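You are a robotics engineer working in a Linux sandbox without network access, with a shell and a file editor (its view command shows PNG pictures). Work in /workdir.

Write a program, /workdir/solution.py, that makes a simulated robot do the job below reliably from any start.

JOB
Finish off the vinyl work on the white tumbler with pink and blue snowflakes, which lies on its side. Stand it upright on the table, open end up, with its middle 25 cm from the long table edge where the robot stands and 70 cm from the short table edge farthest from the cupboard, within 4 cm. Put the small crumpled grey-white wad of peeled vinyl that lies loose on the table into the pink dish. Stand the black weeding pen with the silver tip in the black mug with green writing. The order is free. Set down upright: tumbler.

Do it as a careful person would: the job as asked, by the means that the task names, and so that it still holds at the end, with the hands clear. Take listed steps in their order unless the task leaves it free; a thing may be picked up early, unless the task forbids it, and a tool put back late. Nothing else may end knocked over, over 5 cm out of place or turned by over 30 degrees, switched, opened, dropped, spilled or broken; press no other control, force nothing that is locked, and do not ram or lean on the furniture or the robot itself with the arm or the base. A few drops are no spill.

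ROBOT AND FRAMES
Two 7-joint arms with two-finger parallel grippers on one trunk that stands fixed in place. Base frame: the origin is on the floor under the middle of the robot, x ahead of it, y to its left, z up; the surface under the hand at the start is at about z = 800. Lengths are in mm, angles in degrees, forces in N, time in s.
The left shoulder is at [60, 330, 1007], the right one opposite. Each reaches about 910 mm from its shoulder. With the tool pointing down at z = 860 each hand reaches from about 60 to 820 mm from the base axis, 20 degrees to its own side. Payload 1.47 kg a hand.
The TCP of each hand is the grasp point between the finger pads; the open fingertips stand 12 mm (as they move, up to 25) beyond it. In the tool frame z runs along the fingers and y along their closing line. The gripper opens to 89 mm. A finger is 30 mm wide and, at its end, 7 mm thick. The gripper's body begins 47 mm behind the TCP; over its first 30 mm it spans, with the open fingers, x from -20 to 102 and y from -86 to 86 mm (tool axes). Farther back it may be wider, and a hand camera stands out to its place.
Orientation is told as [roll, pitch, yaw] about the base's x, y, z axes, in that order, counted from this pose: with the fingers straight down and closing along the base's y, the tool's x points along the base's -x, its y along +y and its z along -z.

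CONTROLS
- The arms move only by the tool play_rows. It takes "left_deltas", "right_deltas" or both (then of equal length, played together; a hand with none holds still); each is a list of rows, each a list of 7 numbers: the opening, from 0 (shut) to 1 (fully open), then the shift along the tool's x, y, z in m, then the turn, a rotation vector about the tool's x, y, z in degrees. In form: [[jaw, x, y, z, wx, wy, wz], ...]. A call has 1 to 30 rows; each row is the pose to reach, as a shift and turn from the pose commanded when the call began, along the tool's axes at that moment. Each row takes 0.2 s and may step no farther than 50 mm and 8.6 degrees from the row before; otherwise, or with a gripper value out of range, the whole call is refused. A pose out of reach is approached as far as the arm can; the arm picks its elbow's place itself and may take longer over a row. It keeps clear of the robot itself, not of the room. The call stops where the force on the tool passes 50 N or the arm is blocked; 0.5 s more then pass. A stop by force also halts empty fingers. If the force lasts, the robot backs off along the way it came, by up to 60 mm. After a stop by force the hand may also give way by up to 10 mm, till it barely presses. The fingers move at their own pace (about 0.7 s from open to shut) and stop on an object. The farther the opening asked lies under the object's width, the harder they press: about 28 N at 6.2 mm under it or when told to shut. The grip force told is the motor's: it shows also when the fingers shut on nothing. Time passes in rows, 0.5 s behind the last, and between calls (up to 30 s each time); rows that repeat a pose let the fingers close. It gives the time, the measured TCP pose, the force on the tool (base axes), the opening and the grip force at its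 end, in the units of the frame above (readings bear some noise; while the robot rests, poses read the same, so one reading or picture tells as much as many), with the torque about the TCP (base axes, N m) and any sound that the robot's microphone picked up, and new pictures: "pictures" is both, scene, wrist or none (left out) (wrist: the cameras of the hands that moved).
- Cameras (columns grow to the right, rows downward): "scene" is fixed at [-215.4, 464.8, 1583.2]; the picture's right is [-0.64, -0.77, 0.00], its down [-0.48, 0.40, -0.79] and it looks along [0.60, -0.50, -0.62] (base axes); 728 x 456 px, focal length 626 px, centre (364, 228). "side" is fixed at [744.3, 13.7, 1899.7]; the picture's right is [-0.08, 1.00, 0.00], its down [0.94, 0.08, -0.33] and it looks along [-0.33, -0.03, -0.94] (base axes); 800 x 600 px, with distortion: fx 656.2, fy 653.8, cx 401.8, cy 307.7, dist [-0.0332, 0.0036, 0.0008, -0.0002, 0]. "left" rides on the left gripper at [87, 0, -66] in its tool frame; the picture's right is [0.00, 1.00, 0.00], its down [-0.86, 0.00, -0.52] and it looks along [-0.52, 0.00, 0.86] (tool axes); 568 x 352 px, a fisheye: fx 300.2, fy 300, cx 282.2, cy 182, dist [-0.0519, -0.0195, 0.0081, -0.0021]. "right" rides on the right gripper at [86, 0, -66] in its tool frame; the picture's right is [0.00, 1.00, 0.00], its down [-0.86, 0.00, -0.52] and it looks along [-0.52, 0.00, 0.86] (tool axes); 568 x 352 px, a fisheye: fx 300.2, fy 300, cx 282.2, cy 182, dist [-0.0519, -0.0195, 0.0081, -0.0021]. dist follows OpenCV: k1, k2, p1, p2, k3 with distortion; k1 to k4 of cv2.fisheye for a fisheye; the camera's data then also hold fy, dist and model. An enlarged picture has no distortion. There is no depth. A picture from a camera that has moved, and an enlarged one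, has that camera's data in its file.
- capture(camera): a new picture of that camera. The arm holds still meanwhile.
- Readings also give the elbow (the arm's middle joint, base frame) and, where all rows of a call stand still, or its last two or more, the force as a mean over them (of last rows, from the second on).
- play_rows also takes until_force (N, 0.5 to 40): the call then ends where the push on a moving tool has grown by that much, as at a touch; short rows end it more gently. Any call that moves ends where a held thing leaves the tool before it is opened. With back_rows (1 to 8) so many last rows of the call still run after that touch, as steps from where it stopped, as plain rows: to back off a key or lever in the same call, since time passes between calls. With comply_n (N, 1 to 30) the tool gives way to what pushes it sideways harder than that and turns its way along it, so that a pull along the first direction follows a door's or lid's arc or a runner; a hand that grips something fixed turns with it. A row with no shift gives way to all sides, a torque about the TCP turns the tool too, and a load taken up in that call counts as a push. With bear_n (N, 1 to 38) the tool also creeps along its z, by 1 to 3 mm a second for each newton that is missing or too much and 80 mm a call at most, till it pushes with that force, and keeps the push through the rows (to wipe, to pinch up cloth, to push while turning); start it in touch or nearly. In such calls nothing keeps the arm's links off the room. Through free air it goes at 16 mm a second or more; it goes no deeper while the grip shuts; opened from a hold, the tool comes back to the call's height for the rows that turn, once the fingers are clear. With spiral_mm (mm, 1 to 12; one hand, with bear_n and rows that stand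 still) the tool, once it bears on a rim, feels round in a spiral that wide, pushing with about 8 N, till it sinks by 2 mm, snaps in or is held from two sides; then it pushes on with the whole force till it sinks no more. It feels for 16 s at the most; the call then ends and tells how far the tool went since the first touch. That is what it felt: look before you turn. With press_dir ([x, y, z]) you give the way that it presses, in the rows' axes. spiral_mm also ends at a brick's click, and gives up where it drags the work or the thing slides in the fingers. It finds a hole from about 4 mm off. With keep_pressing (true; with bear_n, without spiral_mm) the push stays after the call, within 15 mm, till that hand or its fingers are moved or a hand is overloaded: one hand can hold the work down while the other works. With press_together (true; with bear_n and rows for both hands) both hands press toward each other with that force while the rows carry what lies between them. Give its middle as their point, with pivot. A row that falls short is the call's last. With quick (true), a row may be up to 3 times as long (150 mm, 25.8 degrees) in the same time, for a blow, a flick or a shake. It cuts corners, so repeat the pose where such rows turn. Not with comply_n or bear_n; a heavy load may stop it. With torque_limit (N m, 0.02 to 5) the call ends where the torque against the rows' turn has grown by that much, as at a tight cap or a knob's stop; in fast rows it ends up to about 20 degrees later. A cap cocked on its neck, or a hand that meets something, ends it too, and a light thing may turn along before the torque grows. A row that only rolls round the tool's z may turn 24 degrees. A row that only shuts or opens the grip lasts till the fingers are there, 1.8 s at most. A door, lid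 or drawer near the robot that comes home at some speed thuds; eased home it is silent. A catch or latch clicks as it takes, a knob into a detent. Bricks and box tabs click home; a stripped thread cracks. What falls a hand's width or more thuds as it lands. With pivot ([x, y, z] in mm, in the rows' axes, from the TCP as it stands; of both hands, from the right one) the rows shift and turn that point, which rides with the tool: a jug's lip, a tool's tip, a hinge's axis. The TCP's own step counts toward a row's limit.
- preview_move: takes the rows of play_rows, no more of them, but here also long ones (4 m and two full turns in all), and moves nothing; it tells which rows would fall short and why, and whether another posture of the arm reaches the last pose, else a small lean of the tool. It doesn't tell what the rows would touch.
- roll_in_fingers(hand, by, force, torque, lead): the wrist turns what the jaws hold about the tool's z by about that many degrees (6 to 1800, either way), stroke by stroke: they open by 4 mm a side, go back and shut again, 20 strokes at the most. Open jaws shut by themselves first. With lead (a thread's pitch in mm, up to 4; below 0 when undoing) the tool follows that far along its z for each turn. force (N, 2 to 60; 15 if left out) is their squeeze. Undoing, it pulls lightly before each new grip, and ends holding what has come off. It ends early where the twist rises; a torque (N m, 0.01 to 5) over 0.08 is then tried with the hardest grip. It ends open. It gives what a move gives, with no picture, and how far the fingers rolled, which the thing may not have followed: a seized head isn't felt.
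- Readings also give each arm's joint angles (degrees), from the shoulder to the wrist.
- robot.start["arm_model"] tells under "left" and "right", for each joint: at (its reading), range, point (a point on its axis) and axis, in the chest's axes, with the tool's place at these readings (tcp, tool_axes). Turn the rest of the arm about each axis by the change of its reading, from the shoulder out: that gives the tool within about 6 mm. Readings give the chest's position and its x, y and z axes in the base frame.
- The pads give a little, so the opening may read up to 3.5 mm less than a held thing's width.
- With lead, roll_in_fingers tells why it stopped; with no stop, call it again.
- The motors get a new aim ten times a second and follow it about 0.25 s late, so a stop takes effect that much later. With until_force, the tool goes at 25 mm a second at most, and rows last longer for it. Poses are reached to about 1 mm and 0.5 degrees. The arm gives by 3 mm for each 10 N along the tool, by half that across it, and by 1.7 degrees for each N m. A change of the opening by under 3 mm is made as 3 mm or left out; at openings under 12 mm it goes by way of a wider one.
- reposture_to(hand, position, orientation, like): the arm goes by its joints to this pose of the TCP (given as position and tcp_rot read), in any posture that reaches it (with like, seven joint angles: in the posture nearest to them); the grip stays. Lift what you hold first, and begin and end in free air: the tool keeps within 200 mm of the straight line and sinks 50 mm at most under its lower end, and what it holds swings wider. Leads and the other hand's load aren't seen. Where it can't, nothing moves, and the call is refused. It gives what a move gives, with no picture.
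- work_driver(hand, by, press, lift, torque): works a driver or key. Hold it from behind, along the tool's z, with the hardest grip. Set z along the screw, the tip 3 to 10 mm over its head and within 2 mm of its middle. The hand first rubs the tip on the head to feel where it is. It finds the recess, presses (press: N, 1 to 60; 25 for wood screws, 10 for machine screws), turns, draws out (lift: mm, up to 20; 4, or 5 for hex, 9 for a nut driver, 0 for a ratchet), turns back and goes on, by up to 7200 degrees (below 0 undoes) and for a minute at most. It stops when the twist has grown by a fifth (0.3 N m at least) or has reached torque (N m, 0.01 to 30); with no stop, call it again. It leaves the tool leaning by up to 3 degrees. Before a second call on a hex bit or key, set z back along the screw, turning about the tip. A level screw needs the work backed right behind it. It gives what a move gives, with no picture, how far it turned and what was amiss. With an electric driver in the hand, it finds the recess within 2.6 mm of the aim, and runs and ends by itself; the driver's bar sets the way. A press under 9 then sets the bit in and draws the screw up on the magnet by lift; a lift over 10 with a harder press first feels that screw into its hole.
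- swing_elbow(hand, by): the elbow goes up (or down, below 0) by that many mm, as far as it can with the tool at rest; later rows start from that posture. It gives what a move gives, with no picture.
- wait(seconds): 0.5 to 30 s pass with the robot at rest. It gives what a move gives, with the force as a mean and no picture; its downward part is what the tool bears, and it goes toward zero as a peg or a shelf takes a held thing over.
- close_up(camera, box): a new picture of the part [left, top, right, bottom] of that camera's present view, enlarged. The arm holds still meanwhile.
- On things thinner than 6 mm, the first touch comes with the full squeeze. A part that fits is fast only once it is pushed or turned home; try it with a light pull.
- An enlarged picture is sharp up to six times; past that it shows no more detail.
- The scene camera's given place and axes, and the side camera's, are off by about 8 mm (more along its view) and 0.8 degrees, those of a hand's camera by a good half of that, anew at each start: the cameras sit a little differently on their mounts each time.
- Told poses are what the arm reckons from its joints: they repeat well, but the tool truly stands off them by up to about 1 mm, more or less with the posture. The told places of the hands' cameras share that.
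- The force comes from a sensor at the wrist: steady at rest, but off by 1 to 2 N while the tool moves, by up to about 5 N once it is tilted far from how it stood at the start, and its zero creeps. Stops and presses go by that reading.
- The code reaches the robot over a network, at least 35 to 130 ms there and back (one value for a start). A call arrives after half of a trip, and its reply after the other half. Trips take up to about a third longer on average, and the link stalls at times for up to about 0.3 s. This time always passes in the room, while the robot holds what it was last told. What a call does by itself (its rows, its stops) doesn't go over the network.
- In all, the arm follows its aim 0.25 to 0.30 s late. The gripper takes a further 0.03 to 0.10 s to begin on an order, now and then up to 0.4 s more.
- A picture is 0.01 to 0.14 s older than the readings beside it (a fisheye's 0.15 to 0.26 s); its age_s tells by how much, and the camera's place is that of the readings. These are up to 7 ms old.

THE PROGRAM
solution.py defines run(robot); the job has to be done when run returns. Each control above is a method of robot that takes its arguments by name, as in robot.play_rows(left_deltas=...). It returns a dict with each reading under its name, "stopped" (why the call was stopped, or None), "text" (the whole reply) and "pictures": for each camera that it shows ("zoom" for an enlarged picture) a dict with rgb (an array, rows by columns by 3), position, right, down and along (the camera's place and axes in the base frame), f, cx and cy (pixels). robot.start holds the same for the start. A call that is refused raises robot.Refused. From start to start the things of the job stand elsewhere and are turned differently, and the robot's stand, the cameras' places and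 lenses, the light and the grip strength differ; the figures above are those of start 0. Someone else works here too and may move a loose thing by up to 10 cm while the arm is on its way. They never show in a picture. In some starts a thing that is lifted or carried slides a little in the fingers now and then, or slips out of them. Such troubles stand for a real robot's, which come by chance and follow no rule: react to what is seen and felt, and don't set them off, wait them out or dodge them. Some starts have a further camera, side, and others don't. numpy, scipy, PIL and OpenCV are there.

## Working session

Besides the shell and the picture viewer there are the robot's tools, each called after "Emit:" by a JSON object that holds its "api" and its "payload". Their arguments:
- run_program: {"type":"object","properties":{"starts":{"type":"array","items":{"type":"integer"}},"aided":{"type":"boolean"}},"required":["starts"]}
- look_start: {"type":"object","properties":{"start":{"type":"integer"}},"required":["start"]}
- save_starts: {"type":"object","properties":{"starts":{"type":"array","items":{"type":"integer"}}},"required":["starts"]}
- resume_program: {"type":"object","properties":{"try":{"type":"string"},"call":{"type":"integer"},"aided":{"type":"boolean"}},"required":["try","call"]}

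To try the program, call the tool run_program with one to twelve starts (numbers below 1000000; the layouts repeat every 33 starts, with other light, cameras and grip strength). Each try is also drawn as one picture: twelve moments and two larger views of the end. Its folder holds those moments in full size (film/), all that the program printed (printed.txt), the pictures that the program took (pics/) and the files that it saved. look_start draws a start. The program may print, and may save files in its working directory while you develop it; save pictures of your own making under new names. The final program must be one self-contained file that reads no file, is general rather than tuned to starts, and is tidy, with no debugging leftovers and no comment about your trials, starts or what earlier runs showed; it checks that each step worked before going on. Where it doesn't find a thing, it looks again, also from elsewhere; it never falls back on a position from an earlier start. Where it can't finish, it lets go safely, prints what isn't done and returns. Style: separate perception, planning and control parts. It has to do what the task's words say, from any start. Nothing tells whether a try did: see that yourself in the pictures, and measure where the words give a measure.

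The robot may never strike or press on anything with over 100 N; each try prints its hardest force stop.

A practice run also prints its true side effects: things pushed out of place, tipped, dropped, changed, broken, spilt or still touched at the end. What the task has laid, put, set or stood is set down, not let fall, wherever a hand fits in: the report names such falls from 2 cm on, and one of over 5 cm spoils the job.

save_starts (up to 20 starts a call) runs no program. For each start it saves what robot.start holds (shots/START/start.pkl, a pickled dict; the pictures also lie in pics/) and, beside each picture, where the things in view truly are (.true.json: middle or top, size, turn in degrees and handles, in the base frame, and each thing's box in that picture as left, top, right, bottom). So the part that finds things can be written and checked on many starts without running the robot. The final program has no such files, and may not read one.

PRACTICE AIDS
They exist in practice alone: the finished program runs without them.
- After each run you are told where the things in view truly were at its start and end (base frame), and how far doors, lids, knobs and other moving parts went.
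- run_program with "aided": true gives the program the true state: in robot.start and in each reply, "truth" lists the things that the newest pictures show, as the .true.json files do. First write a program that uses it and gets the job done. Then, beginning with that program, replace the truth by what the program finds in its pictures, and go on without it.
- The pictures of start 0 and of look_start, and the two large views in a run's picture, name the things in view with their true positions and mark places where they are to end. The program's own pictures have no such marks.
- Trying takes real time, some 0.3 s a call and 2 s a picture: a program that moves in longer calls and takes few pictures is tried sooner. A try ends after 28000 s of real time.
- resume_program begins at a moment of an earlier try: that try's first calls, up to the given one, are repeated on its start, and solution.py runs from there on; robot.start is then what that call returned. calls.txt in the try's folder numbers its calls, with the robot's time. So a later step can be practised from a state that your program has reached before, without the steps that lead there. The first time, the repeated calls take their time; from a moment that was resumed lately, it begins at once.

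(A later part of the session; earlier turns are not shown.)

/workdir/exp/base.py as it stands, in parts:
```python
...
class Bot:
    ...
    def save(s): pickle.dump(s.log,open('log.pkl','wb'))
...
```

Emit:
{"api": "run_program", "payload": {"starts": [500,501,502,503,504,505,506,507,508,509,510,511]}}

```text
start 500: the program ran to its end; ended at 347 s after 255 calls; force stops 0; side effects: none; picture: runs/062_start500/film.png
truly, at the start (base frame, mm): snowflake tumbler middle [638.0, 113.0, 837.0], turned -112.0 degrees; craft table top [630.0, 100.0, 800.0], turned -90.0 degrees; vinyl wad middle [320.0, 2.0, 806.0], turned -48.0 degrees; scrap dish middle [574.0, -67.0, 815.0], turned -46.0 degrees; weeding pen middle [248.0, -41.0, 807.0], turned -90.0 degrees; steel mug middle [321.0, -244.0, 844.0], turned 69.0 degrees; weeding pen button middle [315.0, -40.0, 806.0], slid to -0.0 (shut 0.0, open 5.0); vinyl overhang middle [542.0, 151.0, 836.0], its own corners [[537.0, 152.0, 800.0], [538.0, 152.0, 800.0], [546.0, 149.0, 800.0], [546.0, 149.0, 800.0]], 39% lying open; vinyl wad middle [585.0, -77.0, 811.0], turned -46.0 degrees; tumbler cradle middle [545.0, -320.0, 821.0], turned -90.0 degrees; size label middle [695.0, -362.0, 950.0], turned 0.0 degrees
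truly, at the end (base frame, mm): snowflake tumbler middle [430.0, 253.0, 903.0], turned -4.0 degrees; craft table top [630.0, 100.0, 800.0], turned -90.0 degrees; vinyl wad middle [557.0, -60.0, 810.0], turned -104.0 degrees; scrap dish middle [574.0, -67.0, 815.0], turned -46.0 degrees; weeding pen middle [321.0, -267.0, 876.0], turned -119.0 degrees; steel mug middle [322.0, -247.0, 844.0], turned 71.0 degrees; epoxy cup middle [485.0, 600.0, 831.0], turned -90.0 degrees; weeding pen button middle [328.0, -279.0, 941.0], slid to -0.0 (shut 0.0, open 5.0); resin ball middle [502.0, 429.0, 823.0], turned -90.0 degrees; paint brush middle [545.0, -530.0, 804.0], turned -2.0 degrees; microfibre cloth middle [543.0, -658.0, 803.0], its own corners [[466.0, -583.0, 803.0], [470.0, -730.0, 805.0], [617.0, -730.0, 804.0], [613.0, -583.0, 803.0]], 100% lying open; vinyl squeegee middle [490.0, -451.0, 805.0], turned -82.0 degrees; epoxy brush middle [465.0, 790.0, 804.0], turned -87.0 degrees; heat gun switch middle [639.0, 685.0, 857.0], turned to -12.0 degrees (shut -12.0, open 12.0); eye bolt middle [550.0, 434.0, 808.0], turned 100.0 degrees; heat gun middle [613.0, 685.0, 827.0], turned -90.0 degrees
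truly, parts that move: weeding pen button slides from 0 (shut) to 5 (open) mm: -0 at the start, -0 to -0 on the way, -0 at the end; UV lamp key slides from 0 (shut) to 2 (open) mm: -0 at the start, -0 to -0 on the way, -0 at the end; heat gun switch turns from -12 (shut) to 12 (open) degrees: -12 at the start, -12 to -12 on the way, -12 at the end; kitchen scale tare button slides from 0 (shut) to 2 (open) mm: -0 at the start, -0 to -0 on the way, -0 at the end
Setback: the fingers did not close on the wad
Done: put the wad of vinyl into the pink dish
Done: stand the weeding pen in the black mug
Done: stand the tumbler upright at its place

start 501: the program ran to its end; ended at 401 s after 272 calls; force stops 0; side effects: none; picture: runs/062_start501/film.png
truly, at the start (base frame, mm): snowflake tumbler middle [638.0, 113.0, 837.0], turned -112.0 degrees; craft table top [630.0, 100.0, 800.0], turned -90.0 degrees; vinyl wad middle [287.0, 208.0, 806.0], turned 67.0 degrees; scrap dish middle [446.0, 4.0, 815.0], turned -14.0 degrees; weeding pen middle [248.0, -41.0, 807.0], turned -90.0 degrees; steel mug middle [242.0, -362.0, 844.0], turned -164.0 degrees; vinyl overhang middle [542.0, 151.0, 836.0], its own corners [[537.0, 152.0, 800.0], [538.0, 152.0, 800.0], [546.0, 149.0, 800.0], [546.0, 149.0, 800.0]], 39% lying open; weeding pen button middle [315.0, -40.0, 806.0], slid to -0.0 (shut 0.0, open 5.0); vinyl wad middle [460.0, 1.0, 811.0], turned -14.0 degrees
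truly, at the end (base frame, mm): snowflake tumbler middle [431.0, 253.0, 903.0], turned -1.0 degrees; craft table top [630.0, 100.0, 800.0], turned -90.0 degrees; vinyl wad middle [431.0, 3.0, 810.0], turned 54.0 degrees; scrap dish middle [446.0, 4.0, 815.0], turned -14.0 degrees; weeding pen middle [231.0, -404.0, 875.0], turned -175.0 degrees; steel mug middle [242.0, -363.0, 844.0], turned -164.0 degrees; weeding pen button middle [225.0, -416.0, 941.0], slid to -0.0 (shut 0.0, open 5.0); epoxy cup middle [485.0, 600.0, 831.0], turned -90.0 degrees; resin ball middle [502.0, 429.0, 823.0], turned -90.0 degrees; paint brush middle [545.0, -530.0, 804.0], turned -2.0 degrees; microfibre cloth middle [543.0, -658.0, 803.0], its own corners [[466.0, -583.0, 803.0], [470.0, -730.0, 805.0], [617.0, -730.0, 804.0], [613.0, -583.0, 803.0]], 100% lying open; vinyl squeegee middle [490.0, -451.0, 805.0], turned -82.0 degrees; epoxy brush middle [465.0, 790.0, 804.0], turned -87.0 degrees; heat gun switch middle [639.0, 685.0, 857.0], turned to -12.0 degrees (shut -12.0, open 12.0); eye bolt middle [550.0, 434.0, 808.0], turned 100.0 degrees; heat gun middle [613.0, 685.0, 827.0], turned -90.0 degrees
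truly, parts that move: weeding pen button slides from 0 (shut) to 5 (open) mm: -0 at the start, -0 to -0 on the way, -0 at the end; UV lamp key slides from 0 (shut) to 2 (open) mm: -0 at the start, -0 to -0 on the way, -0 at the end; heat gun switch turns from -12 (shut) to 12 (open) degrees: -12 at the start, -12 to -12 on the way, -12 at the end; kitchen scale tare button slides from 0 (shut) to 2 (open) mm: -0 at the start, -0 to -0 on the way, -0 at the end
Setback: the fingers did not close on the wad
Done: put the wad of vinyl into the pink dish
Done: stand the weeding pen in the black mug
Done: stand the tumbler upright at its place

start 502: the program ran to its end; ended at 392 s after 260 calls; force stops 0; side effects: none; picture: runs/062_start502/film.png
truly, at the start (base frame, mm): snowflake tumbler middle [688.0, 63.0, 837.0], turned -112.0 degrees; craft table top [680.0, 50.0, 800.0], turned -90.0 degrees; vinyl wad middle [457.0, -63.0, 806.0], turned 64.0 degrees; scrap dish middle [605.0, -184.0, 815.0], turned -6.0 degrees; weeding pen middle [298.0, -91.0, 807.0], turned -90.0 degrees; steel mug middle [287.0, -402.0, 844.0], turned -134.0 degrees; vinyl overhang middle [592.0, 101.0, 836.0], its own corners [[587.0, 102.0, 800.0], [588.0, 102.0, 800.0], [596.0, 99.0, 800.0], [596.0, 99.0, 800.0]], 39% lying open; long vinyl strip middle [653.0, 49.0, 812.0], its own corners [[694.0, 20.0, 826.0], [600.0, 85.0, 802.0], [604.0, 89.0, 801.0], [695.0, 21.0, 821.0]], 100% lying open; weeding pen button middle [365.0, -90.0, 806.0], slid to -0.0 (shut 0.0, open 5.0); tumbler cradle middle [595.0, -370.0, 821.0], turned -90.0 degrees; vinyl wad middle [620.0, -185.0, 811.0], turned -6.0 degrees; resin ball middle [552.0, 379.0, 823.0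], turned -90.0 degrees; vinyl squeegee middle [540.0, -501.0, 805.0], turned -82.0 degrees; size label middle [745.0, -412.0, 950.0], turned 0.0 degrees; resin ball middle [670.0, 373.0, 826.0], turned -90.0 degrees; eye bolt middle [600.0, 384.0, 808.0], turned 100.0 degrees
truly, at the end (base frame, mm): snowflake tumbler middle [479.0, 201.0, 903.0], turned -28.0 degrees; craft table top [680.0, 50.0, 800.0], turned -90.0 degrees; vinyl wad middle [589.0, -184.0, 810.0], turned 40.0 degrees; scrap dish middle [604.0, -185.0, 815.0], turned -5.0 degrees; weeding pen middle [269.0, -404.0, 876.0], turned 106.0 degrees; steel mug middle [284.0, -402.0, 844.0], turned -135.0 degrees; weeding pen button middle [255.0, -401.0, 941.0], slid to -0.0 (shut 0.0, open 5.0); epoxy cup middle [535.0, 550.0, 831.0], turned -90.0 degrees; epoxy brush middle [515.0, 740.0, 804.0], turned -87.0 degrees; vinyl squeegee middle [540.0, -501.0, 805.0], turned -82.0 degrees; paint brush middle [595.0, -580.0, 804.0], turned -2.0 degrees; microfibre cloth middle [593.0, -708.0, 803.0], its own corners [[516.0, -633.0, 803.0], [520.0, -780.0, 805.0], [667.0, -780.0, 804.0], [663.0, -633.0, 803.0]], 100% lying open; resin ball middle [552.0, 379.0, 823.0], turned -90.0 degrees; heat gun switch middle [689.0, 635.0, 857.0], turned to -12.0 degrees (shut -12.0, open 12.0)
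truly, parts that move: weeding pen button slides from 0 (shut) to 5 (open) mm: -0 at the start, -0 to -0 on the way, -0 at the end; heat gun switch turns from -12 (shut) to 12 (open) degrees: -12 at the start, -12 to -12 on the way, -12 at the end; kitchen scale tare button slides from 0 (shut) to 2 (open) mm: -0 at the start, -0 to -0 on the way, -0 at the end
Setback: the fingers did not close on the wad
Done: put the wad of vinyl into the pink dish
Done: stand the weeding pen in the black mug
Done: stand the tumbler upright at its place

start 503: the program ran to its end; ended at 448 s after 318 calls; force stops 0; side effects: none; picture: runs/062_start503/film.png
truly, at the start (base frame, mm): snowflake tumbler middle [688.0, 113.0, 837.0], turned -111.0 degrees; vinyl wad middle [246.0, 270.0, 806.0], turned 12.0 degrees; scrap dish middle [454.0, 28.0, 815.0], turned 69.0 degrees; weeding pen middle [298.0, -41.0, 807.0], turned -90.0 degrees; steel mug middle [368.0, -222.0, 844.0], turned 132.0 degrees; vinyl wad middle [459.0, 42.0, 811.0], turned 69.0 degrees; tumbler cradle middle [595.0, -320.0, 821.0], turned -90.0 degrees
truly, at the end (base frame, mm): snowflake tumbler middle [480.0, 251.0, 903.0], turned -27.0 degrees; craft table top [680.0, 100.0, 800.0], turned -90.0 degrees; vinyl wad middle [446.0, 13.0, 810.0], turned -100.0 degrees; scrap dish middle [454.0, 28.0, 815.0], turned 69.0 degrees; weeding pen middle [357.0, -241.0, 861.0], turned -143.0 degrees; steel mug middle [368.0, -225.0, 844.0], turned 135.0 degrees; epoxy cup middle [535.0, 600.0, 831.0], turned -90.0 degrees; weeding pen button middle [377.0, -283.0, 910.0], slid to -0.0 (shut 0.0, open 5.0); resin ball middle [552.0, 429.0, 823.0], turned -90.0 degrees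; vinyl squeegee middle [540.0, -451.0, 805.0], turned -82.0 degrees; epoxy brush middle [515.0, 790.0, 804.0], turned -87.0 degrees; paint brush middle [595.0, -530.0, 804.0], turned -2.0 degrees; microfibre cloth middle [593.0, -657.0, 803.0], its own corners [[516.0, -583.0, 803.0], [520.0, -730.0, 805.0], [667.0, -730.0, 804.0], [663.0, -583.0, 803.0]], 100% lying open; eye bolt middle [600.0, 434.0, 808.0], turned 100.0 degrees
truly, parts that move: heat gun switch turns from -12 (shut) to 12 (open) degrees: -12 at the start, -12 to -12 on the way, -12 at the end; weeding pen button slides from 0 (shut) to 5 (open) mm: -0 at the start, -0 to -0 on the way, -0 at the end; kitchen scale tare button slides from 0 (shut) to 2 (open) mm: -0 at the start, -0 to -0 on the way, -0 at the end; UV lamp key slides from 0 (shut) to 2 (open) mm: -0 at the start, -0 to -0 on the way, -0 at the end
Setback: the fingers did not close on the wad
Setback: the wad began to roll between the fingers
Done: put the wad of vinyl into the pink dish
Done: stand the weeding pen in the black mug
Done: stand the tumbler upright at its place

start 504: the program ran to its end; ended at 378 s after 262 calls; force stops 0; side effects: none; picture: runs/062_start504/film.png
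truly, at the start (base frame, mm): snowflake tumbler middle [688.0, 113.0, 837.0], turned -112.0 degrees; vinyl wad middle [485.0, 121.0, 806.0], turned -121.0 degrees; scrap dish middle [591.0, -178.0, 815.0], turned -168.0 degrees; weeding pen middle [298.0, -41.0, 807.0], turned -90.0 degrees; steel mug middle [420.0, -358.0, 844.0], turned -70.0 degrees; weeding pen button middle [365.0, -40.0, 806.0], slid to -0.0 (shut 0.0, open 5.0); vinyl overhang middle [592.0, 151.0, 836.0], its own corners [[587.0, 152.0, 800.0], [588.0, 152.0, 800.0], [596.0, 149.0, 800.0], [596.0, 149.0, 800.0]], 39% lying open; vinyl wad middle [577.0, -181.0, 811.0], turned -168.0 degrees; tumbler cradle middle [595.0, -320.0, 821.0], turned -90.0 degrees
truly, at the end (base frame, mm): snowflake tumbler middle [480.0, 252.0, 902.0], turned -16.0 degrees; craft table top [680.0, 100.0, 800.0], turned -90.0 degrees; vinyl wad middle [600.0, -192.0, 810.0], turned 122.0 degrees; scrap dish middle [591.0, -178.0, 815.0], turned -168.0 degrees; weeding pen middle [463.0, -368.0, 875.0], turned -15.0 degrees; steel mug middle [421.0, -358.0, 844.0], turned -70.0 degrees; weeding pen button middle [474.0, -372.0, 941.0], slid to -0.0 (shut 0.0, open 5.0); epoxy cup middle [535.0, 600.0, 831.0], turned -90.0 degrees; resin ball middle [552.0, 429.0, 823.0], turned -90.0 degrees; vinyl squeegee middle [540.0, -451.0, 805.0], turned -82.0 degrees; epoxy brush middle [515.0, 790.0, 804.0], turned -87.0 degrees; paint brush middle [595.0, -530.0, 804.0], turned -2.0 degrees; microfibre cloth middle [593.0, -658.0, 803.0], its own corners [[516.0, -583.0, 803.0], [520.0, -730.0, 805.0], [667.0, -730.0, 804.0], [663.0, -583.0, 803.0]], 100% lying open; eye bolt middle [600.0, 434.0, 808.0], turned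 100.0 degrees
truly, parts that move: weeding pen button slides from 0 (shut) to 5 (open) mm: -0 at the start, -0 to -0 on the way, -0 at the end; heat gun switch turns from -12 (shut) to 12 (open) degrees: -12 at the start, -12 to -12 on the way, -12 at the end; kitchen scale tare button slides from 0 (shut) to 2 (open) mm: -0 at the start, -0 to -0 on the way, -0 at the end
Setback: the fingers did not close on the pen
Done: put the wad of vinyl into the pink dish
Done: stand the weeding pen in the black mug
Done: stand the tumbler upright at its place

start 505: the program ran to its end; ended at 313 s after 214 calls; force stops 0; side effects: none; picture: runs/062_start505/film.png
truly, at the start (base frame, mm): snowflake tumbler middle [638.0, 113.0, 837.0], turned -112.0 degrees; craft table top [630.0, 100.0, 800.0], turned -90.0 degrees; vinyl wad middle [456.0, 78.0, 806.0], turned -153.0 degrees; scrap dish middle [552.0, -139.0, 815.0], turned -48.0 degrees; weeding pen middle [248.0, -41.0, 807.0], turned -90.0 degrees; steel mug middle [253.0, -229.0, 844.0], turned 63.0 degrees; vinyl overhang middle [542.0, 151.0, 836.0], its own corners [[537.0, 152.0, 800.0], [538.0, 152.0, 800.0], [546.0, 149.0, 800.0], [546.0, 149.0, 800.0]], 39% lying open; vinyl wad middle [562.0, -150.0, 811.0], turned -48.0 degrees; tumbler cradle middle [545.0, -320.0, 821.0], turned -90.0 degrees
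truly, at the end (base frame, mm): snowflake tumbler middle [432.0, 253.0, 903.0], turned 0.0 degrees; craft table top [630.0, 100.0, 800.0], turned -90.0 degrees; vinyl wad middle [547.0, -128.0, 810.0], turned -173.0 degrees; scrap dish middle [552.0, -139.0, 815.0], turned -48.0 degrees; weeding pen middle [246.0, -252.0, 875.0], turned -135.0 degrees; steel mug middle [253.0, -231.0, 844.0], turned 63.0 degrees; epoxy cup middle [485.0, 600.0, 831.0], turned -90.0 degrees; resin ball middle [502.0, 429.0, 823.0], turned -90.0 degrees; paint brush middle [545.0, -530.0, 804.0], turned -2.0 degrees; microfibre cloth middle [543.0, -658.0, 803.0], its own corners [[466.0, -583.0, 803.0], [470.0, -730.0, 805.0], [617.0, -730.0, 804.0], [613.0, -583.0, 803.0]], 100% lying open; weeding pen button middle [250.0, -266.0, 941.0], slid to -0.0 (shut 0.0, open 5.0); vinyl squeegee middle [490.0, -451.0, 805.0], turned -82.0 degrees; epoxy brush middle [465.0, 790.0, 804.0], turned -87.0 degrees; heat gun switch middle [639.0, 685.0, 857.0], turned to -12.0 degrees (shut -12.0, open 12.0); eye bolt middle [550.0, 434.0, 808.0], turned 100.0 degrees; heat gun middle [613.0, 685.0, 827.0], turned -90.0 degrees
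truly, parts that move: UV lamp key slides from 0 (shut) to 2 (open) mm: -0 at the start, -0 to -0 on the way, -0 at the end; heat gun switch turns from -12 (shut) to 12 (open) degrees: -12 at the start, -12 to -12 on the way, -12 at the end; weeding pen button slides from 0 (shut) to 5 (open) mm: -0 at the start, -0 to -0 on the way, -0 at the end; kitchen scale tare button slides from 0 (shut) to 2 (open) mm: -0 at the start, -0 to -0 on the way, -0 at the end; UV lamp tray slides from 0 (shut) to 85 (open) mm: 0 at the start, 0 to 0 on the way, 0 at the end
Done: put the wad of vinyl into the pink dish
Done: stand the weeding pen in the black mug
Done: stand the tumbler upright at its place

start 506: the program ran to its end; ended at 353 s after 249 calls; force stops 0; side effects: none; picture: runs/062_start506/film.png
truly, at the start (base frame, mm): snowflake tumbler middle [638.0, 113.0, 837.0], turned -112.0 degrees; craft table top [630.0, 100.0, 800.0], turned -90.0 degrees; vinyl wad middle [383.0, 28.0, 806.0], turned -162.0 degrees; scrap dish middle [429.0, -95.0, 815.0], turned -84.0 degrees; weeding pen middle [248.0, -41.0, 807.0], turned -90.0 degrees; steel mug middle [253.0, -225.0, 844.0], turned -127.0 degrees; vinyl wad middle [431.0, -110.0, 811.0], turned -84.0 degrees; weeding pen button middle [315.0, -40.0, 806.0], slid to -0.0 (shut 0.0, open 5.0); vinyl overhang middle [542.0, 151.0, 836.0], its own corners [[537.0, 152.0, 800.0], [538.0, 152.0, 800.0], [546.0, 149.0, 800.0], [546.0, 149.0, 800.0]], 39% lying open; tumbler cradle middle [545.0, -320.0, 821.0], turned -90.0 degrees
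truly, at the end (base frame, mm): snowflake tumbler middle [430.0, 247.0, 902.0], turned 4.0 degrees; craft table top [630.0, 100.0, 800.0], turned -90.0 degrees; vinyl wad middle [430.0, -77.0, 810.0], turned 140.0 degrees; scrap dish middle [429.0, -95.0, 815.0], turned -84.0 degrees; weeding pen middle [271.0, -267.0, 876.0], turned -132.0 degrees; steel mug middle [253.0, -228.0, 844.0], turned -126.0 degrees; epoxy cup middle [485.0, 600.0, 831.0], turned -90.0 degrees; weeding pen button middle [274.0, -279.0, 941.0], slid to -0.0 (shut 0.0, open 5.0); resin ball middle [502.0, 429.0, 823.0], turned -90.0 degrees; paint brush middle [545.0, -530.0, 804.0], turned -2.0 degrees; microfibre cloth middle [543.0, -658.0, 803.0], its own corners [[466.0, -583.0, 803.0], [470.0, -730.0, 805.0], [617.0, -730.0, 804.0], [613.0, -583.0, 803.0]], 100% lying open; vinyl squeegee middle [490.0, -451.0, 805.0], turned -82.0 degrees; epoxy brush middle [465.0, 790.0, 804.0], turned -87.0 degrees; heat gun switch middle [639.0, 685.0, 857.0], turned to -12.0 degrees (shut -12.0, open 12.0); eye bolt middle [550.0, 434.0, 808.0], turned 100.0 degrees; heat gun middle [613.0, 685.0, 827.0], turned -90.0 degrees
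truly, parts that move: weeding pen button slides from 0 (shut) to 5 (open) mm: -0 at the start, -0 to -0 on the way, -0 at the end; UV lamp key slides from 0 (shut) to 2 (open) mm: -0 at the start, -0 to -0 on the way, -0 at the end; heat gun switch turns from -12 (shut) to 12 (open) degrees: -12 at the start, -12 to -12 on the way, -12 at the end; kitchen scale tare button slides from 0 (shut) to 2 (open) mm: -0 at the start, -0 to -0 on the way, -0 at the end
Setback: the fingers did not close on the wad
Done: put the wad of vinyl into the pink dish
Done: stand the weeding pen in the black mug
Done: stand the tumbler upright at its place

start 507: the program ran to its end; ended at 323 s after 220 calls; force stops 0; side effects: none; picture: runs/062_start507/film.png
truly, at the start (base frame, mm): snowflake tumbler middle [638.0, 113.0, 837.0], turned -112.0 degrees; craft table top [630.0, 100.0, 800.0], turned -90.0 degrees; vinyl wad middle [399.0, 61.0, 806.0], turned 115.0 degrees; scrap dish middle [508.0, -186.0, 815.0], turned 9.0 degrees; weeding pen middle [248.0, -41.0, 807.0], turned -90.0 degrees; steel mug middle [323.0, -192.0, 844.0], turned 1.0 degrees; vinyl overhang middle [542.0, 151.0, 836.0], its own corners [[537.0, 152.0, 800.0], [538.0, 152.0, 800.0], [546.0, 149.0, 800.0], [546.0, 149.0, 800.0]], 39% lying open; vinyl wad middle [523.0, -184.0, 811.0], turned 9.0 degrees; tumbler cradle middle [545.0, -320.0, 821.0], turned -90.0 degrees; blank tumbler middle [695.0, -325.0, 902.0], turned -90.0 degrees; weeding pen button middle [315.0, -40.0, 806.0], slid to -0.0 (shut 0.0, open 5.0); vinyl squeegee middle [490.0, -451.0, 805.0], turned -82.0 degrees; long vinyl strip middle [603.0, 99.0, 812.0], its own corners [[644.0, 70.0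, 826.0], [550.0, 135.0, 802.0], [554.0, 139.0, 801.0], [645.0, 71.0, 821.0]], 100% lying open; resin ball middle [502.0, 429.0, 823.0], turned -90.0 degrees; eye bolt middle [550.0, 434.0, 808.0], turned 100.0 degrees
truly, at the end (base frame, mm): snowflake tumbler middle [429.0, 249.0, 903.0], turned 16.0 degrees; craft table top [630.0, 100.0, 800.0], turned -90.0 degrees; vinyl wad middle [490.0, -188.0, 810.0], turned 68.0 degrees; scrap dish middle [508.0, -186.0, 815.0], turned 9.0 degrees; weeding pen middle [342.0, -198.0, 876.0], turned -111.0 degrees; steel mug middle [323.0, -192.0, 844.0], turned 0.0 degrees; epoxy cup middle [485.0, 600.0, 831.0], turned -90.0 degrees; resin ball middle [502.0, 429.0, 823.0], turned -90.0 degrees; paint brush middle [545.0, -530.0, 804.0], turned -2.0 degrees; microfibre cloth middle [543.0, -658.0, 803.0], its own corners [[466.0, -583.0, 803.0], [470.0, -730.0, 805.0], [617.0, -730.0, 804.0], [613.0, -583.0, 803.0]], 100% lying open; vinyl squeegee middle [490.0, -451.0, 805.0], turned -82.0 degrees; epoxy brush middle [465.0, 790.0, 804.0], turned -87.0 degrees; heat gun switch middle [639.0, 685.0, 857.0], turned to -12.0 degrees (shut -12.0, open 12.0); eye bolt middle [550.0, 434.0, 808.0], turned 100.0 degrees; long vinyl strip middle [444.0, 281.0, 877.0], its own corners [[459.0, 271.0, 926.0], [428.0, 286.0, 814.0], [423.0, 286.0, 816.0], [455.0, 275.0, 927.0]], 20% lying open; heat gun middle [613.0, 685.0, 827.0], turned -90.0 degrees
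truly, parts that move: weeding pen button slides from 0 (shut) to 5 (open) mm: -0 at the start, -0 to -0 on the way, -0 at the end; UV lamp key slides from 0 (shut) to 2 (open) mm: -0 at the start, -0 to -0 on the way, -0 at the end; heat gun switch turns from -12 (shut) to 12 (open) degrees: -12 at the start, -12 to -12 on the way, -12 at the end; kitchen scale tare button slides from 0 (shut) to 2 (open) mm: -0 at the start, -0 to -0 on the way, -0 at the end; UV lamp tray slides from 0 (shut) to 85 (open) mm: 0 at the start, 0 to 0 on the way, 0 at the end
Done: put the wad of vinyl into the pink dish
Done: stand the weeding pen in the black mug
Done: stand the tumbler upright at its place

start 508: the program ran to its end; ended at 479 s after 359 calls; force stops 0; side effects: none; picture: runs/062_start508/film.png
truly, at the start (base frame, mm): snowflake tumbler middle [638.0, 163.0, 837.0], turned -112.0 degrees; craft table top [630.0, 150.0, 800.0], turned -90.0 degrees; vinyl wad middle [250.0, -51.0, 806.0], turned 91.0 degrees; scrap dish middle [396.0, -12.0, 815.0], turned 72.0 degrees; weeding pen middle [248.0, 9.0, 807.0], turned -90.0 degrees; steel mug middle [244.0, -178.0, 844.0], turned 6.0 degrees; vinyl overhang middle [542.0, 201.0, 836.0], its own corners [[538.0, 202.0, 800.0], [538.0, 202.0, 800.0], [546.0, 199.0, 800.0], [546.0, 199.0, 800.0]], 39% lying open; vinyl wad middle [400.0, 2.0, 811.0], turned 72.0 degrees; tumbler cradle middle [545.0, -270.0, 821.0], turned -90.0 degrees; size label middle [695.0, -312.0, 950.0], turned 0.0 degrees
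truly, at the end (base frame, mm): snowflake tumbler middle [433.0, 303.0, 903.0], turned -25.0 degrees; craft table top [630.0, 150.0, 800.0], turned -90.0 degrees; vinyl wad middle [389.0, -28.0, 810.0], turned 114.0 degrees; scrap dish middle [396.0, -12.0, 815.0], turned 72.0 degrees; weeding pen middle [264.0, -183.0, 876.0], turned -102.0 degrees; steel mug middle [244.0, -179.0, 844.0], turned 5.0 degrees; epoxy cup middle [485.0, 650.0, 831.0], turned -90.0 degrees; resin ball middle [502.0, 479.0, 823.0], turned -90.0 degrees; microfibre cloth middle [543.0, -608.0, 803.0], its own corners [[466.0, -533.0, 803.0], [470.0, -680.0, 805.0], [617.0, -680.0, 804.0], [613.0, -533.0, 803.0]], 100% lying open; eye bolt middle [550.0, 484.0, 808.0], turned 100.0 degrees; paint brush middle [545.0, -480.0, 804.0], turned -2.0 degrees; vinyl squeegee middle [490.0, -401.0, 805.0], turned -82.0 degrees; epoxy brush middle [465.0, 840.0, 804.0], turned -87.0 degrees; heat gun switch middle [639.0, 735.0, 857.0], turned to -12.0 degrees (shut -12.0, open 12.0); resin ball middle [620.0, 473.0, 826.0], turned -90.0 degrees; heat gun middle [613.0, 735.0, 827.0], turned -90.0 degrees
truly, parts that move: weeding pen button slides from 0 (shut) to 5 (open) mm: -0 at the start, -0 to -0 on the way, -0 at the end; UV lamp key slides from 0 (shut) to 2 (open) mm: -0 at the start, -0 to -0 on the way, -0 at the end; heat gun switch turns from -12 (shut) to 12 (open) degrees: -12 at the start, -12 to -12 on the way, -12 at the end; kitchen scale tare button slides from 0 (shut) to 2 (open) mm: -0 at the start, -0 to -0 on the way, -0 at the end
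Setback: the tumbler slipped out of the fingers
Setback: the tumbler slipped out of the fingers
Setback: the tumbler slipped out of the fingers
Done: put the wad of vinyl into the pink dish
Done: stand the weeding pen in the black mug
Done: stand the tumbler upright at its place

start 509: the program ran to its end; ended at 299 s after 204 calls; force stops 0; side effects: none; picture: runs/062_start509/film.png
truly, at the start (base frame, mm): snowflake tumbler middle [638.0, 113.0, 837.0], turned -112.0 degrees; craft table top [630.0, 100.0, 800.0], turned -90.0 degrees; vinyl wad middle [319.0, 120.0, 806.0], turned -16.0 degrees; scrap dish middle [467.0, -94.0, 815.0], turned -1.0 degrees; weeding pen middle [248.0, -41.0, 807.0], turned -90.0 degrees; steel mug middle [232.0, -199.0, 844.0], turned -56.0 degrees; vinyl overhang middle [542.0, 151.0, 836.0], its own corners [[537.0, 152.0, 800.0], [538.0, 152.0, 800.0], [546.0, 149.0, 800.0], [546.0, 149.0, 800.0]], 39% lying open; vinyl wad middle [482.0, -94.0, 811.0], turned -1.0 degrees; resin ball middle [502.0, 429.0, 823.0], turned -90.0 degrees
truly, at the end (base frame, mm): snowflake tumbler middle [429.0, 252.0, 903.0], turned 4.0 degrees; craft table top [630.0, 100.0, 800.0], turned -90.0 degrees; vinyl wad middle [453.0, -100.0, 810.0], turned 54.0 degrees; scrap dish middle [466.0, -95.0, 815.0], turned -1.0 degrees; weeding pen middle [258.0, -220.0, 876.0], turned -121.0 degrees; steel mug middle [235.0, -201.0, 844.0], turned -58.0 degrees; epoxy cup middle [485.0, 600.0, 831.0], turned -90.0 degrees; resin ball middle [502.0, 429.0, 823.0], turned -90.0 degrees; paint brush middle [545.0, -530.0, 804.0], turned -2.0 degrees; microfibre cloth middle [543.0, -658.0, 803.0], its own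 corners [[466.0, -583.0, 803.0], [470.0, -730.0, 805.0], [617.0, -730.0, 804.0], [613.0, -583.0, 803.0]], 100% lying open; vinyl squeegee middle [490.0, -451.0, 805.0], turned -82.0 degrees; epoxy brush middle [465.0, 790.0, 804.0], turned -87.0 degrees; heat gun switch middle [639.0, 685.0, 857.0], turned to -12.0 degrees (shut -12.0, open 12.0); eye bolt middle [550.0, 434.0, 808.0], turned 100.0 degrees; weeding pen button middle [265.0, -231.0, 942.0], slid to -0.0 (shut 0.0, open 5.0); heat gun middle [613.0, 685.0, 827.0], turned -90.0 degrees
truly, parts that move: UV lamp key slides from 0 (shut) to 2 (open) mm: -0 at the start, -0 to -0 on the way, -0 at the end; heat gun switch turns from -12 (shut) to 12 (open) degrees: -12 at the start, -12 to -12 on the way, -12 at the end; weeding pen button slides from 0 (shut) to 5 (open) mm: -0 at the start, -0 to -0 on the way, -0 at the end; kitchen scale tare button slides from 0 (shut) to 2 (open) mm: -0 at the start, -0 to -0 on the way, -0 at the end
Done: put the wad of vinyl into the pink dish
Done: stand the weeding pen in the black mug
Done: stand the tumbler upright at its place

start 510: the program ran to its end; ended at 371 s after 244 calls; force stops 0; side effects: none; picture: runs/062_start510/film.png
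truly, at the start (base frame, mm): snowflake tumbler middle [688.0, 63.0, 837.0], turned -112.0 degrees; craft table top [680.0, 50.0, 800.0], turned -90.0 degrees; vinyl wad middle [534.0, 43.0, 806.0], turned -169.0 degrees; scrap dish middle [488.0, -134.0, 815.0], turned -85.0 degrees; weeding pen middle [298.0, -91.0, 807.0], turned -90.0 degrees; steel mug middle [332.0, -220.0, 844.0], turned 31.0 degrees; weeding pen button middle [365.0, -90.0, 806.0], slid to -0.0 (shut 0.0, open 5.0); vinyl overhang middle [592.0, 101.0, 836.0], its own corners [[587.0, 102.0, 800.0], [588.0, 102.0, 800.0], [596.0, 99.0, 800.0], [596.0, 99.0, 800.0]], 39% lying open; vinyl wad middle [490.0, -149.0, 811.0], turned -85.0 degrees
truly, at the end (base frame, mm): snowflake tumbler middle [481.0, 201.0, 903.0], turned -44.0 degrees; craft table top [680.0, 50.0, 800.0], turned -90.0 degrees; vinyl wad middle [486.0, -123.0, 810.0], turned -158.0 degrees; scrap dish middle [488.0, -134.0, 815.0], turned -85.0 degrees; weeding pen middle [338.0, -232.0, 875.0], turned -166.0 degrees; steel mug middle [333.0, -221.0, 844.0], turned 30.0 degrees; epoxy cup middle [535.0, 550.0, 831.0], turned -90.0 degrees; epoxy brush middle [515.0, 740.0, 804.0], turned -87.0 degrees; vinyl squeegee middle [540.0, -501.0, 805.0], turned -82.0 degrees; weeding pen button middle [346.0, -246.0, 941.0], slid to -0.0 (shut 0.0, open 5.0); paint brush middle [595.0, -580.0, 804.0], turned -2.0 degrees; microfibre cloth middle [593.0, -708.0, 803.0], its own corners [[516.0, -633.0, 803.0], [520.0, -780.0, 805.0], [667.0, -780.0, 804.0], [663.0, -633.0, 803.0]], 100% lying open; resin ball middle [552.0, 379.0, 823.0], turned -90.0 degrees; heat gun switch middle [689.0, 635.0, 857.0], turned to -12.0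 degrees (shut -12.0, open 12.0)
truly, parts that move: weeding pen button slides from 0 (shut) to 5 (open) mm: -0 at the start, -0 to -0 on the way, -0 at the end; heat gun switch turns from -12 (shut) to 12 (open) degrees: -12 at the start, -12 to -12 on the way, -12 at the end; kitchen scale tare button slides from 0 (shut) to 2 (open) mm: -0 at the start, -0 to -0 on the way, -0 at the end; UV lamp key slides from 0 (shut) to 2 (open) mm: -0 at the start, -0 to -0 on the way, -0 at the end
Setback: the fingers did not close on the pen
Done: put the wad of vinyl into the pink dish
Done: stand the weeding pen in the black mug
Done: stand the tumbler upright at its place

start 511: the program ran to its end; ended at 467 s after 311 calls; force stops 0; side effects: none; picture: runs/062_start511/film.png
truly, at the start (base frame, mm): snowflake tumbler middle [688.0, 113.0, 837.0], turned -112.0 degrees; craft table top [680.0, 100.0, 800.0], turned -90.0 degrees; vinyl wad middle [416.0, -9.0, 806.0], turned -23.0 degrees; scrap dish middle [581.0, -162.0, 815.0], turned -151.0 degrees; weeding pen middle [298.0, -41.0, 807.0], turned -90.0 degrees; steel mug middle [393.0, -186.0, 844.0], turned -36.0 degrees; vinyl overhang middle [592.0, 151.0, 836.0], its own corners [[587.0, 152.0, 800.0], [588.0, 152.0, 800.0], [596.0, 149.0, 800.0], [596.0, 149.0, 800.0]], 39% lying open; resin ball middle [552.0, 429.0, 823.0], turned -90.0 degrees; vinyl wad middle [568.0, -170.0, 811.0], turned -151.0 degrees
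truly, at the end (base frame, mm): snowflake tumbler middle [479.0, 249.0, 903.0], turned -30.0 degrees; craft table top [680.0, 100.0, 800.0], turned -90.0 degrees; vinyl wad middle [591.0, -160.0, 810.0], turned -71.0 degrees; scrap dish middle [581.0, -162.0, 815.0], turned -151.0 degrees; weeding pen middle [419.0, -204.0, 875.0], turned -45.0 degrees; steel mug middle [396.0, -189.0, 844.0], turned -37.0 degrees; epoxy cup middle [535.0, 600.0, 831.0], turned -90.0 degrees; resin ball middle [552.0, 429.0, 823.0], turned -90.0 degrees; vinyl squeegee middle [540.0, -451.0, 805.0], turned -82.0 degrees; epoxy brush middle [515.0, 790.0, 804.0], turned -87.0 degrees; paint brush middle [595.0, -530.0, 804.0], turned -2.0 degrees; microfibre cloth middle [593.0, -658.0, 803.0], its own corners [[516.0, -583.0, 803.0], [520.0, -730.0, 805.0], [667.0, -730.0, 804.0], [663.0, -583.0, 803.0]], 100% lying open; short vinyl strip middle [469.0, 282.0, 872.0], its own corners [[448.0, 270.0, 817.0], [491.0, 284.0, 927.0], [495.0, 282.0, 924.0], [451.0, 274.0, 815.0]], 25% lying open; weeding pen button middle [427.0, -213.0, 941.0], slid to -0.0 (shut 0.0, open 5.0); eye bolt middle [600.0, 434.0, 808.0], turned 100.0 degrees
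truly, parts that move: heat gun switch turns from -12 (shut) to 12 (open) degrees: -12 at the start, -12 to -12 on the way, -12 at the end; weeding pen button slides from 0 (shut) to 5 (open) mm: -0 at the start, -0 to -0 on the way, -0 at the end; kitchen scale tare button slides from 0 (shut) to 2 (open) mm: -0 at the start, -0 to -0 on the way, -0 at the end; UV lamp key slides from 0 (shut) to 2 (open) mm: -0 at the start, -0 to -0 on the way, -0 at the end
Setback: the fingers did not close on the pen
Setback: the fingers did not get down beside the pen
Setback: the fingers did not get down beside the pen
Setback: the fingers did not get down beside the pen
Done: put the wad of vinyl into the pink dish
Done: stand the weeding pen in the black mug
Done: stand the tumbler upright at its place
```

View /workdir/runs/062_start511/film.png

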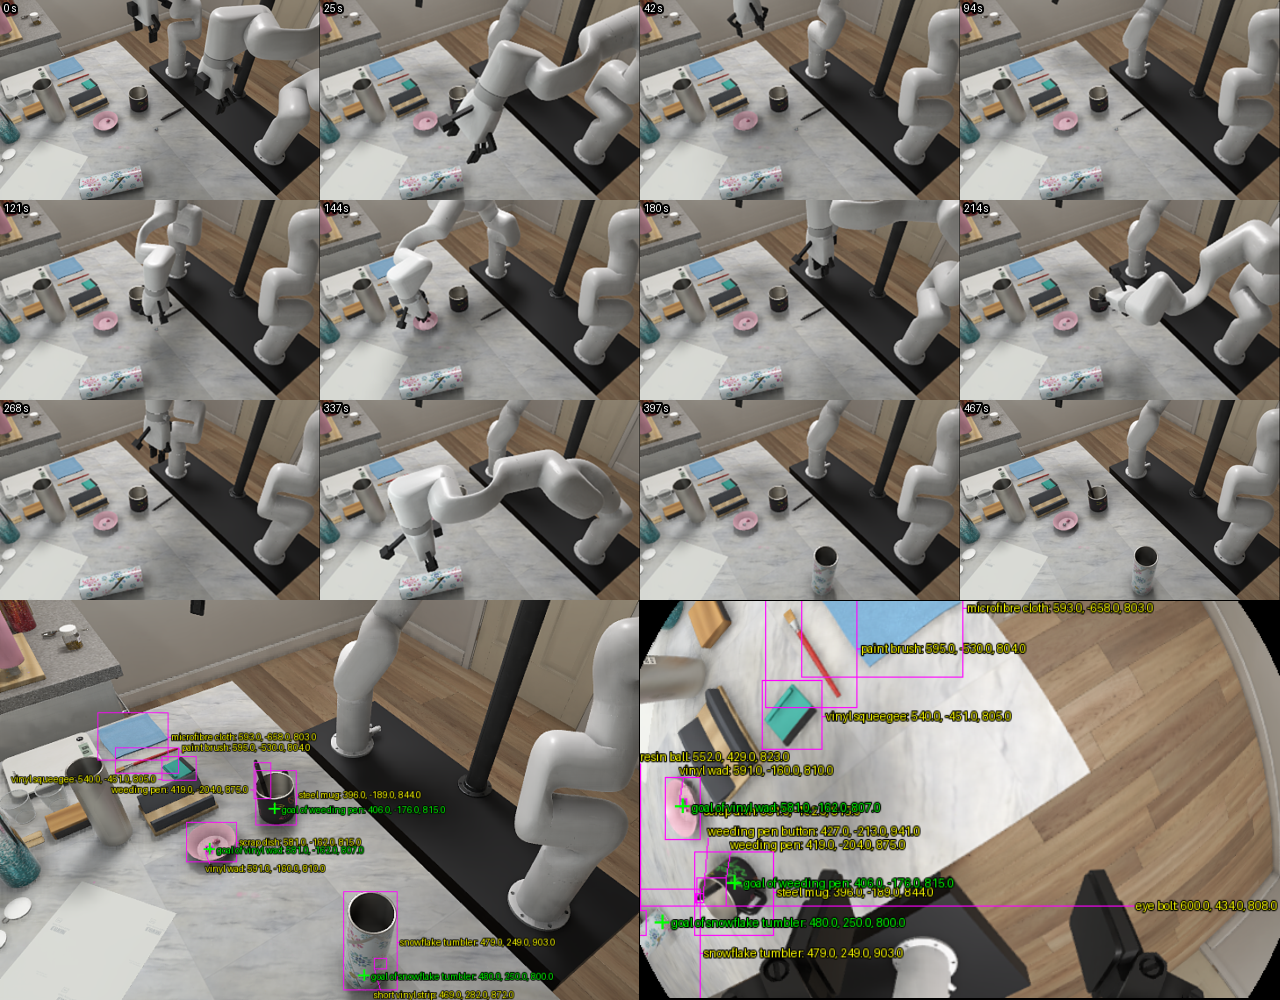

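```bash
cd /workdir; ls runs/062_start511/film | tr '\n' ' '; ls runs/062_start511/pics | grep png | tr '\n' ' '; awk 'NR>105 && NR<265 {printf "%s:%s:%.1f ", $1, substr($4,1,2), $2-p} {p=$2} END{print ""}' runs/062_start511/calls.txt | fold -w 220
```

```text
00_0s.png 01_25s.png 02_42s.png 03_94s.png 04_121s.png 05_144s.png 06_180s.png 07_214s.png 08_268s.png 09_337s.png 10_397s.png 11_467s.png 000_left.png 000_right.png 000_scene.png 000_side.png 001_left.png 002_right.png 015_left.png 019_left.png 022_left.png 029_left.png 033_left.png 040_left.png 046_right.png 053_right.png 056_right.png 060_right.png 063_right.png 070_right.png 078_right.png 079_zoom.png 082_right.png 084_zoom.png 087_right.png 088_zoom.png 095_right.png 112_right.png 123_right.png 124_zoom.png 128_right.png 129_zoom.png 132_right.png 133_zoom.png 147_left.png 170_left.png 171_zoom.png 174_left.png 175_zoom.png 178_left.png 179_zoom.png 187_left.png 199_left.png 200_zoom.png 204_left.png 205_zoom.png 215_right.png 224_right.png 225_zoom.png 228_right.png 229_zoom.png 242_left.png 251_left.png 252_zoom.png 256_left.png 257_zoom.png 263_left.png 266_left.png 273_left.png 278_left.png 295_left.png 296_zoom.png 308_right.png 309_zoom.png 312_right.png 313_zoom.png 317_right.png 329_right.png 343_right.png 344_zoom.png 106:pr:0.4 107:pl:1.5 108:ca:0.1 109:cl:0.2 110:pr:0.3 111:pl:1.9 112:ca:0.2 113:cl:0.1 114:pr:4.6 115:pl:1.7 116:re:3.2 117:pr:0.1 118:pl:2.0 119:pr:0.3 120:pl:1.9 121:re:2.9 122:pr:0.1 123:pl:1.9 124:pl:1.3 125:ca:0.1 
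126:pl:1.0 127:pl:3.1 128:pl:3.2 129:pl:0.9 130:pl:1.1 131:pl:1.5 132:pl:1.4 133:pl:1.0 134:pl:1.1 135:pl:1.3 136:pl:1.5 137:pl:1.7 138:pl:1.7 139:pr:0.2 140:pl:1.9 141:re:3.9 142:pr:0.1 143:pl:1.7 144:pl:1.7 145:ca:0.1 
146:cl:0.2 147:pr:0.3 148:pl:1.7 149:ca:0.1 150:cl:0.2 151:pr:1.5 152:pl:1.2 153:ca:0.1 154:cl:0.2 155:pr:4.8 156:pl:1.5 157:re:3.5 158:pr:0.1 159:pl:2.1 160:pl:1.3 161:ca:0.1 162:pl:1.0 163:pl:3.0 164:pl:1.3 165:pl:1.5 
166:pr:0.4 167:pl:2.1 168:re:4.2 169:pr:0.1 170:pl:1.7 171:pl:1.7 172:ca:0.1 173:cl:0.2 174:pr:0.3 175:pl:1.7 176:ca:0.2 177:cl:0.1 178:pr:4.7 179:pl:5.3 180:pr:0.3 181:pl:2.7 182:re:2.4 183:pr:0.2 184:pl:1.8 185:pl:1.3 
186:ca:0.2 187:pl:0.9 188:pl:3.1 189:pl:1.3 190:pl:1.6 191:pr:0.3 192:pl:3.2 193:pl:1.7 194:ca:0.3 195:cl:0.2 196:pr:0.3 197:pl:1.5 198:ca:0.1 199:cl:0.2 200:pr:5.5 201:pl:1.7 202:re:3.4 203:pr:0.1 204:pl:2.8 205:pr:0.2 
206:pl:2.7 207:re:2.8 208:pr:0.1 209:pl:2.3 210:pl:1.3 211:ca:0.1 212:pl:0.9 213:pl:3.3 214:pl:1.3 215:pl:1.5 216:pr:0.3 217:pl:3.7 218:pl:2.5 219:ca:0.2 220:cl:0.1 221:pr:1.7 222:pl:4.7 223:pl:1.1 224:ca:0.1 225:cl:0.2 
226:pr:0.9 227:pl:5.4 228:pl:1.9 229:pl:1.3 230:ca:0.1 231:pl:1.0 232:pl:4.0 233:ca:0.2 234:pl:1.1 235:pl:0.9 236:pl:1.5 237:pl:1.4 238:pl:1.4 239:pl:1.5 240:ca:0.1 241:pl:1.5 242:pr:0.5 243:pl:5.1 244:ca:0.1 245:pl:1.6 
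246:pl:4.7 247:pl:3.3 248:pl:0.9 249:pl:1.4 250:pl:0.9 251:pl:1.5 252:pl:1.3 253:pl:1.5 254:pl:3.5 255:pr:0.4 256:pl:1.5 257:re:3.3 258:pr:0.1 259:pl:2.1 260:ca:0.1 261:cl:0.2 262:pr:0.2 263:pl:2.1 264:re:2.8 
```

```bash
cd /workdir; cat > solution.py <<'E'
def run(robot):
    s=robot.start
    print(s.get('stopped')); print({k:v for k,v in s.items() if any(w in k for w in('position','force','width','torque','rot')) and 'chest' not in k})
    for c in('left','scene'):
        r=robot.capture(camera=c)
    print([ (t['name'],t['centre'],t['yaw']) for t in r['truth'] if 'pen' in t['name'] or 'mug' in t['name']])
E
python3 - <<'E'
from PIL import Image
import glob
fs=['175_zoom','179_zoom','187_left','215_right','242_left','312_right','317_right']
fs=['178_left','179_zoom','187_left','215_right','242_left','317_right']
W=Image.new('RGB',(568*3,352*2))
for i,f in enumerate(fs):
    im=Image.open(f'/workdir/runs/062_start511/pics/{f}.png').convert('RGB'); im.thumbnail((568,352)); W.paste(im,(568*(i%3),352*(i//3)))
W.save('/workdir/dev/a.png')
E
```

```text
(no output)
```

Emit:
{"api": "resume_program", "payload": {"try": "062_start511", "call": 164, "aided": true}}

```text
start 511: the program crashed; ended at 238 s after 2 calls; force stops 0; side effects: mug is still touched; picture: runs/063_start511/film.png
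truly, at the start (base frame, mm): snowflake tumbler middle [688.0, 113.0, 837.0], turned -112.0 degrees; craft table top [680.0, 100.0, 800.0], turned -90.0 degrees; vinyl wad middle [416.0, -9.0, 806.0], turned -23.0 degrees; scrap dish middle [581.0, -162.0, 815.0], turned -151.0 degrees; weeding pen middle [298.0, -41.0, 807.0], turned -90.0 degrees; steel mug middle [393.0, -186.0, 844.0], turned -36.0 degrees; vinyl overhang middle [592.0, 151.0, 836.0], its own corners [[587.0, 152.0, 800.0], [588.0, 152.0, 800.0], [596.0, 149.0, 800.0], [596.0, 149.0, 800.0]], 39% lying open; resin ball middle [552.0, 429.0, 823.0], turned -90.0 degrees; vinyl wad middle [568.0, -170.0, 811.0], turned -151.0 degrees
truly, at the end (base frame, mm): snowflake tumbler middle [688.0, 113.0, 837.0], turned -112.0 degrees; craft table top [680.0, 100.0, 800.0], turned -90.0 degrees; vinyl wad middle [591.0, -160.0, 810.0], turned -71.0 degrees; scrap dish middle [581.0, -162.0, 815.0], turned -151.0 degrees; weeding pen middle [300.0, -119.0, 805.0], turned 98.0 degrees; steel mug middle [394.0, -187.0, 845.0], turned -36.0 degrees; weeding pen button middle [366.0, -108.0, 806.0], slid to -0.0 (shut 0.0, open 5.0); vinyl wad middle [568.0, -170.0, 811.0], turned -151.0 degrees; tumbler cradle middle [595.0, -320.0, 821.0], turned -90.0 degrees; vinyl overhang middle [592.0, 151.0, 836.0], its own corners [[587.0, 152.0, 800.0], [588.0, 152.0, 800.0], [596.0, 149.0, 800.0], [596.0, 149.0, 800.0]], 39% lying open; long vinyl strip middle [653.0, 99.0, 812.0], its own corners [[694.0, 70.0, 826.0], [600.0, 135.0, 802.0], [604.0, 139.0, 801.0], [695.0, 71.0, 821.0]], 100% lying open; vinyl squeegee middle [540.0, -451.0, 805.0], turned -82.0 degrees; paint brush middle [595.0, -530.0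, 804.0], turned -2.0 degrees; microfibre cloth middle [593.0, -658.0, 803.0], its own corners [[516.0, -583.0, 803.0], [520.0, -730.0, 805.0], [667.0, -730.0, 804.0], [663.0, -583.0, 803.0]], 100% lying open
truly, parts that move: heat gun switch turns from -12 (shut) to 12 (open) degrees: -12 at the start, -12 to -12 on the way, -12 at the end; kitchen scale tare button slides from 0 (shut) to 2 (open) mm: -0 at the start, -0 to -0 on the way, -0 at the end; weeding pen button slides from 0 (shut) to 5 (open) mm: -0 at the start, -0 to -0 on the way, -0 at the end
None
{'left_position': [336.0, -113.9, 842.3], 'left_tcp_rot': [0.0, -0.3, -172.0], 'left_ft_force': [1.0, 0.0, 1.1], 'left_mean force': [0.72, 0.13, 1.04], 'left_torque': [-0.08, 0.04, 0.02], 'left_grip_width': 36.5, 'left_finger_force': 0.0, 'right_position': [339.7, -600.2, 1139.6], 'right_tcp_rot': [0.3, 15.1, 144.8], 'right_ft_force': [-0.1, -0.2, 0.3], 'right_mean force': [-0.05, -0.14, 0.22], 'right_torque': [0.04, 0.01, 0.02], 'right_grip_width': 88.5, 'right_finger_force': 0.2}
Traceback (most recent call last):
  File "solution.py", line 6, in run
    print([ (t['name'],t['centre'],t['yaw']) for t in r['truth'] if 'pen' in t['name'] or 'mug' in t['name']])
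                                   ~^^^^^^^
KeyError: 'yaw'
```

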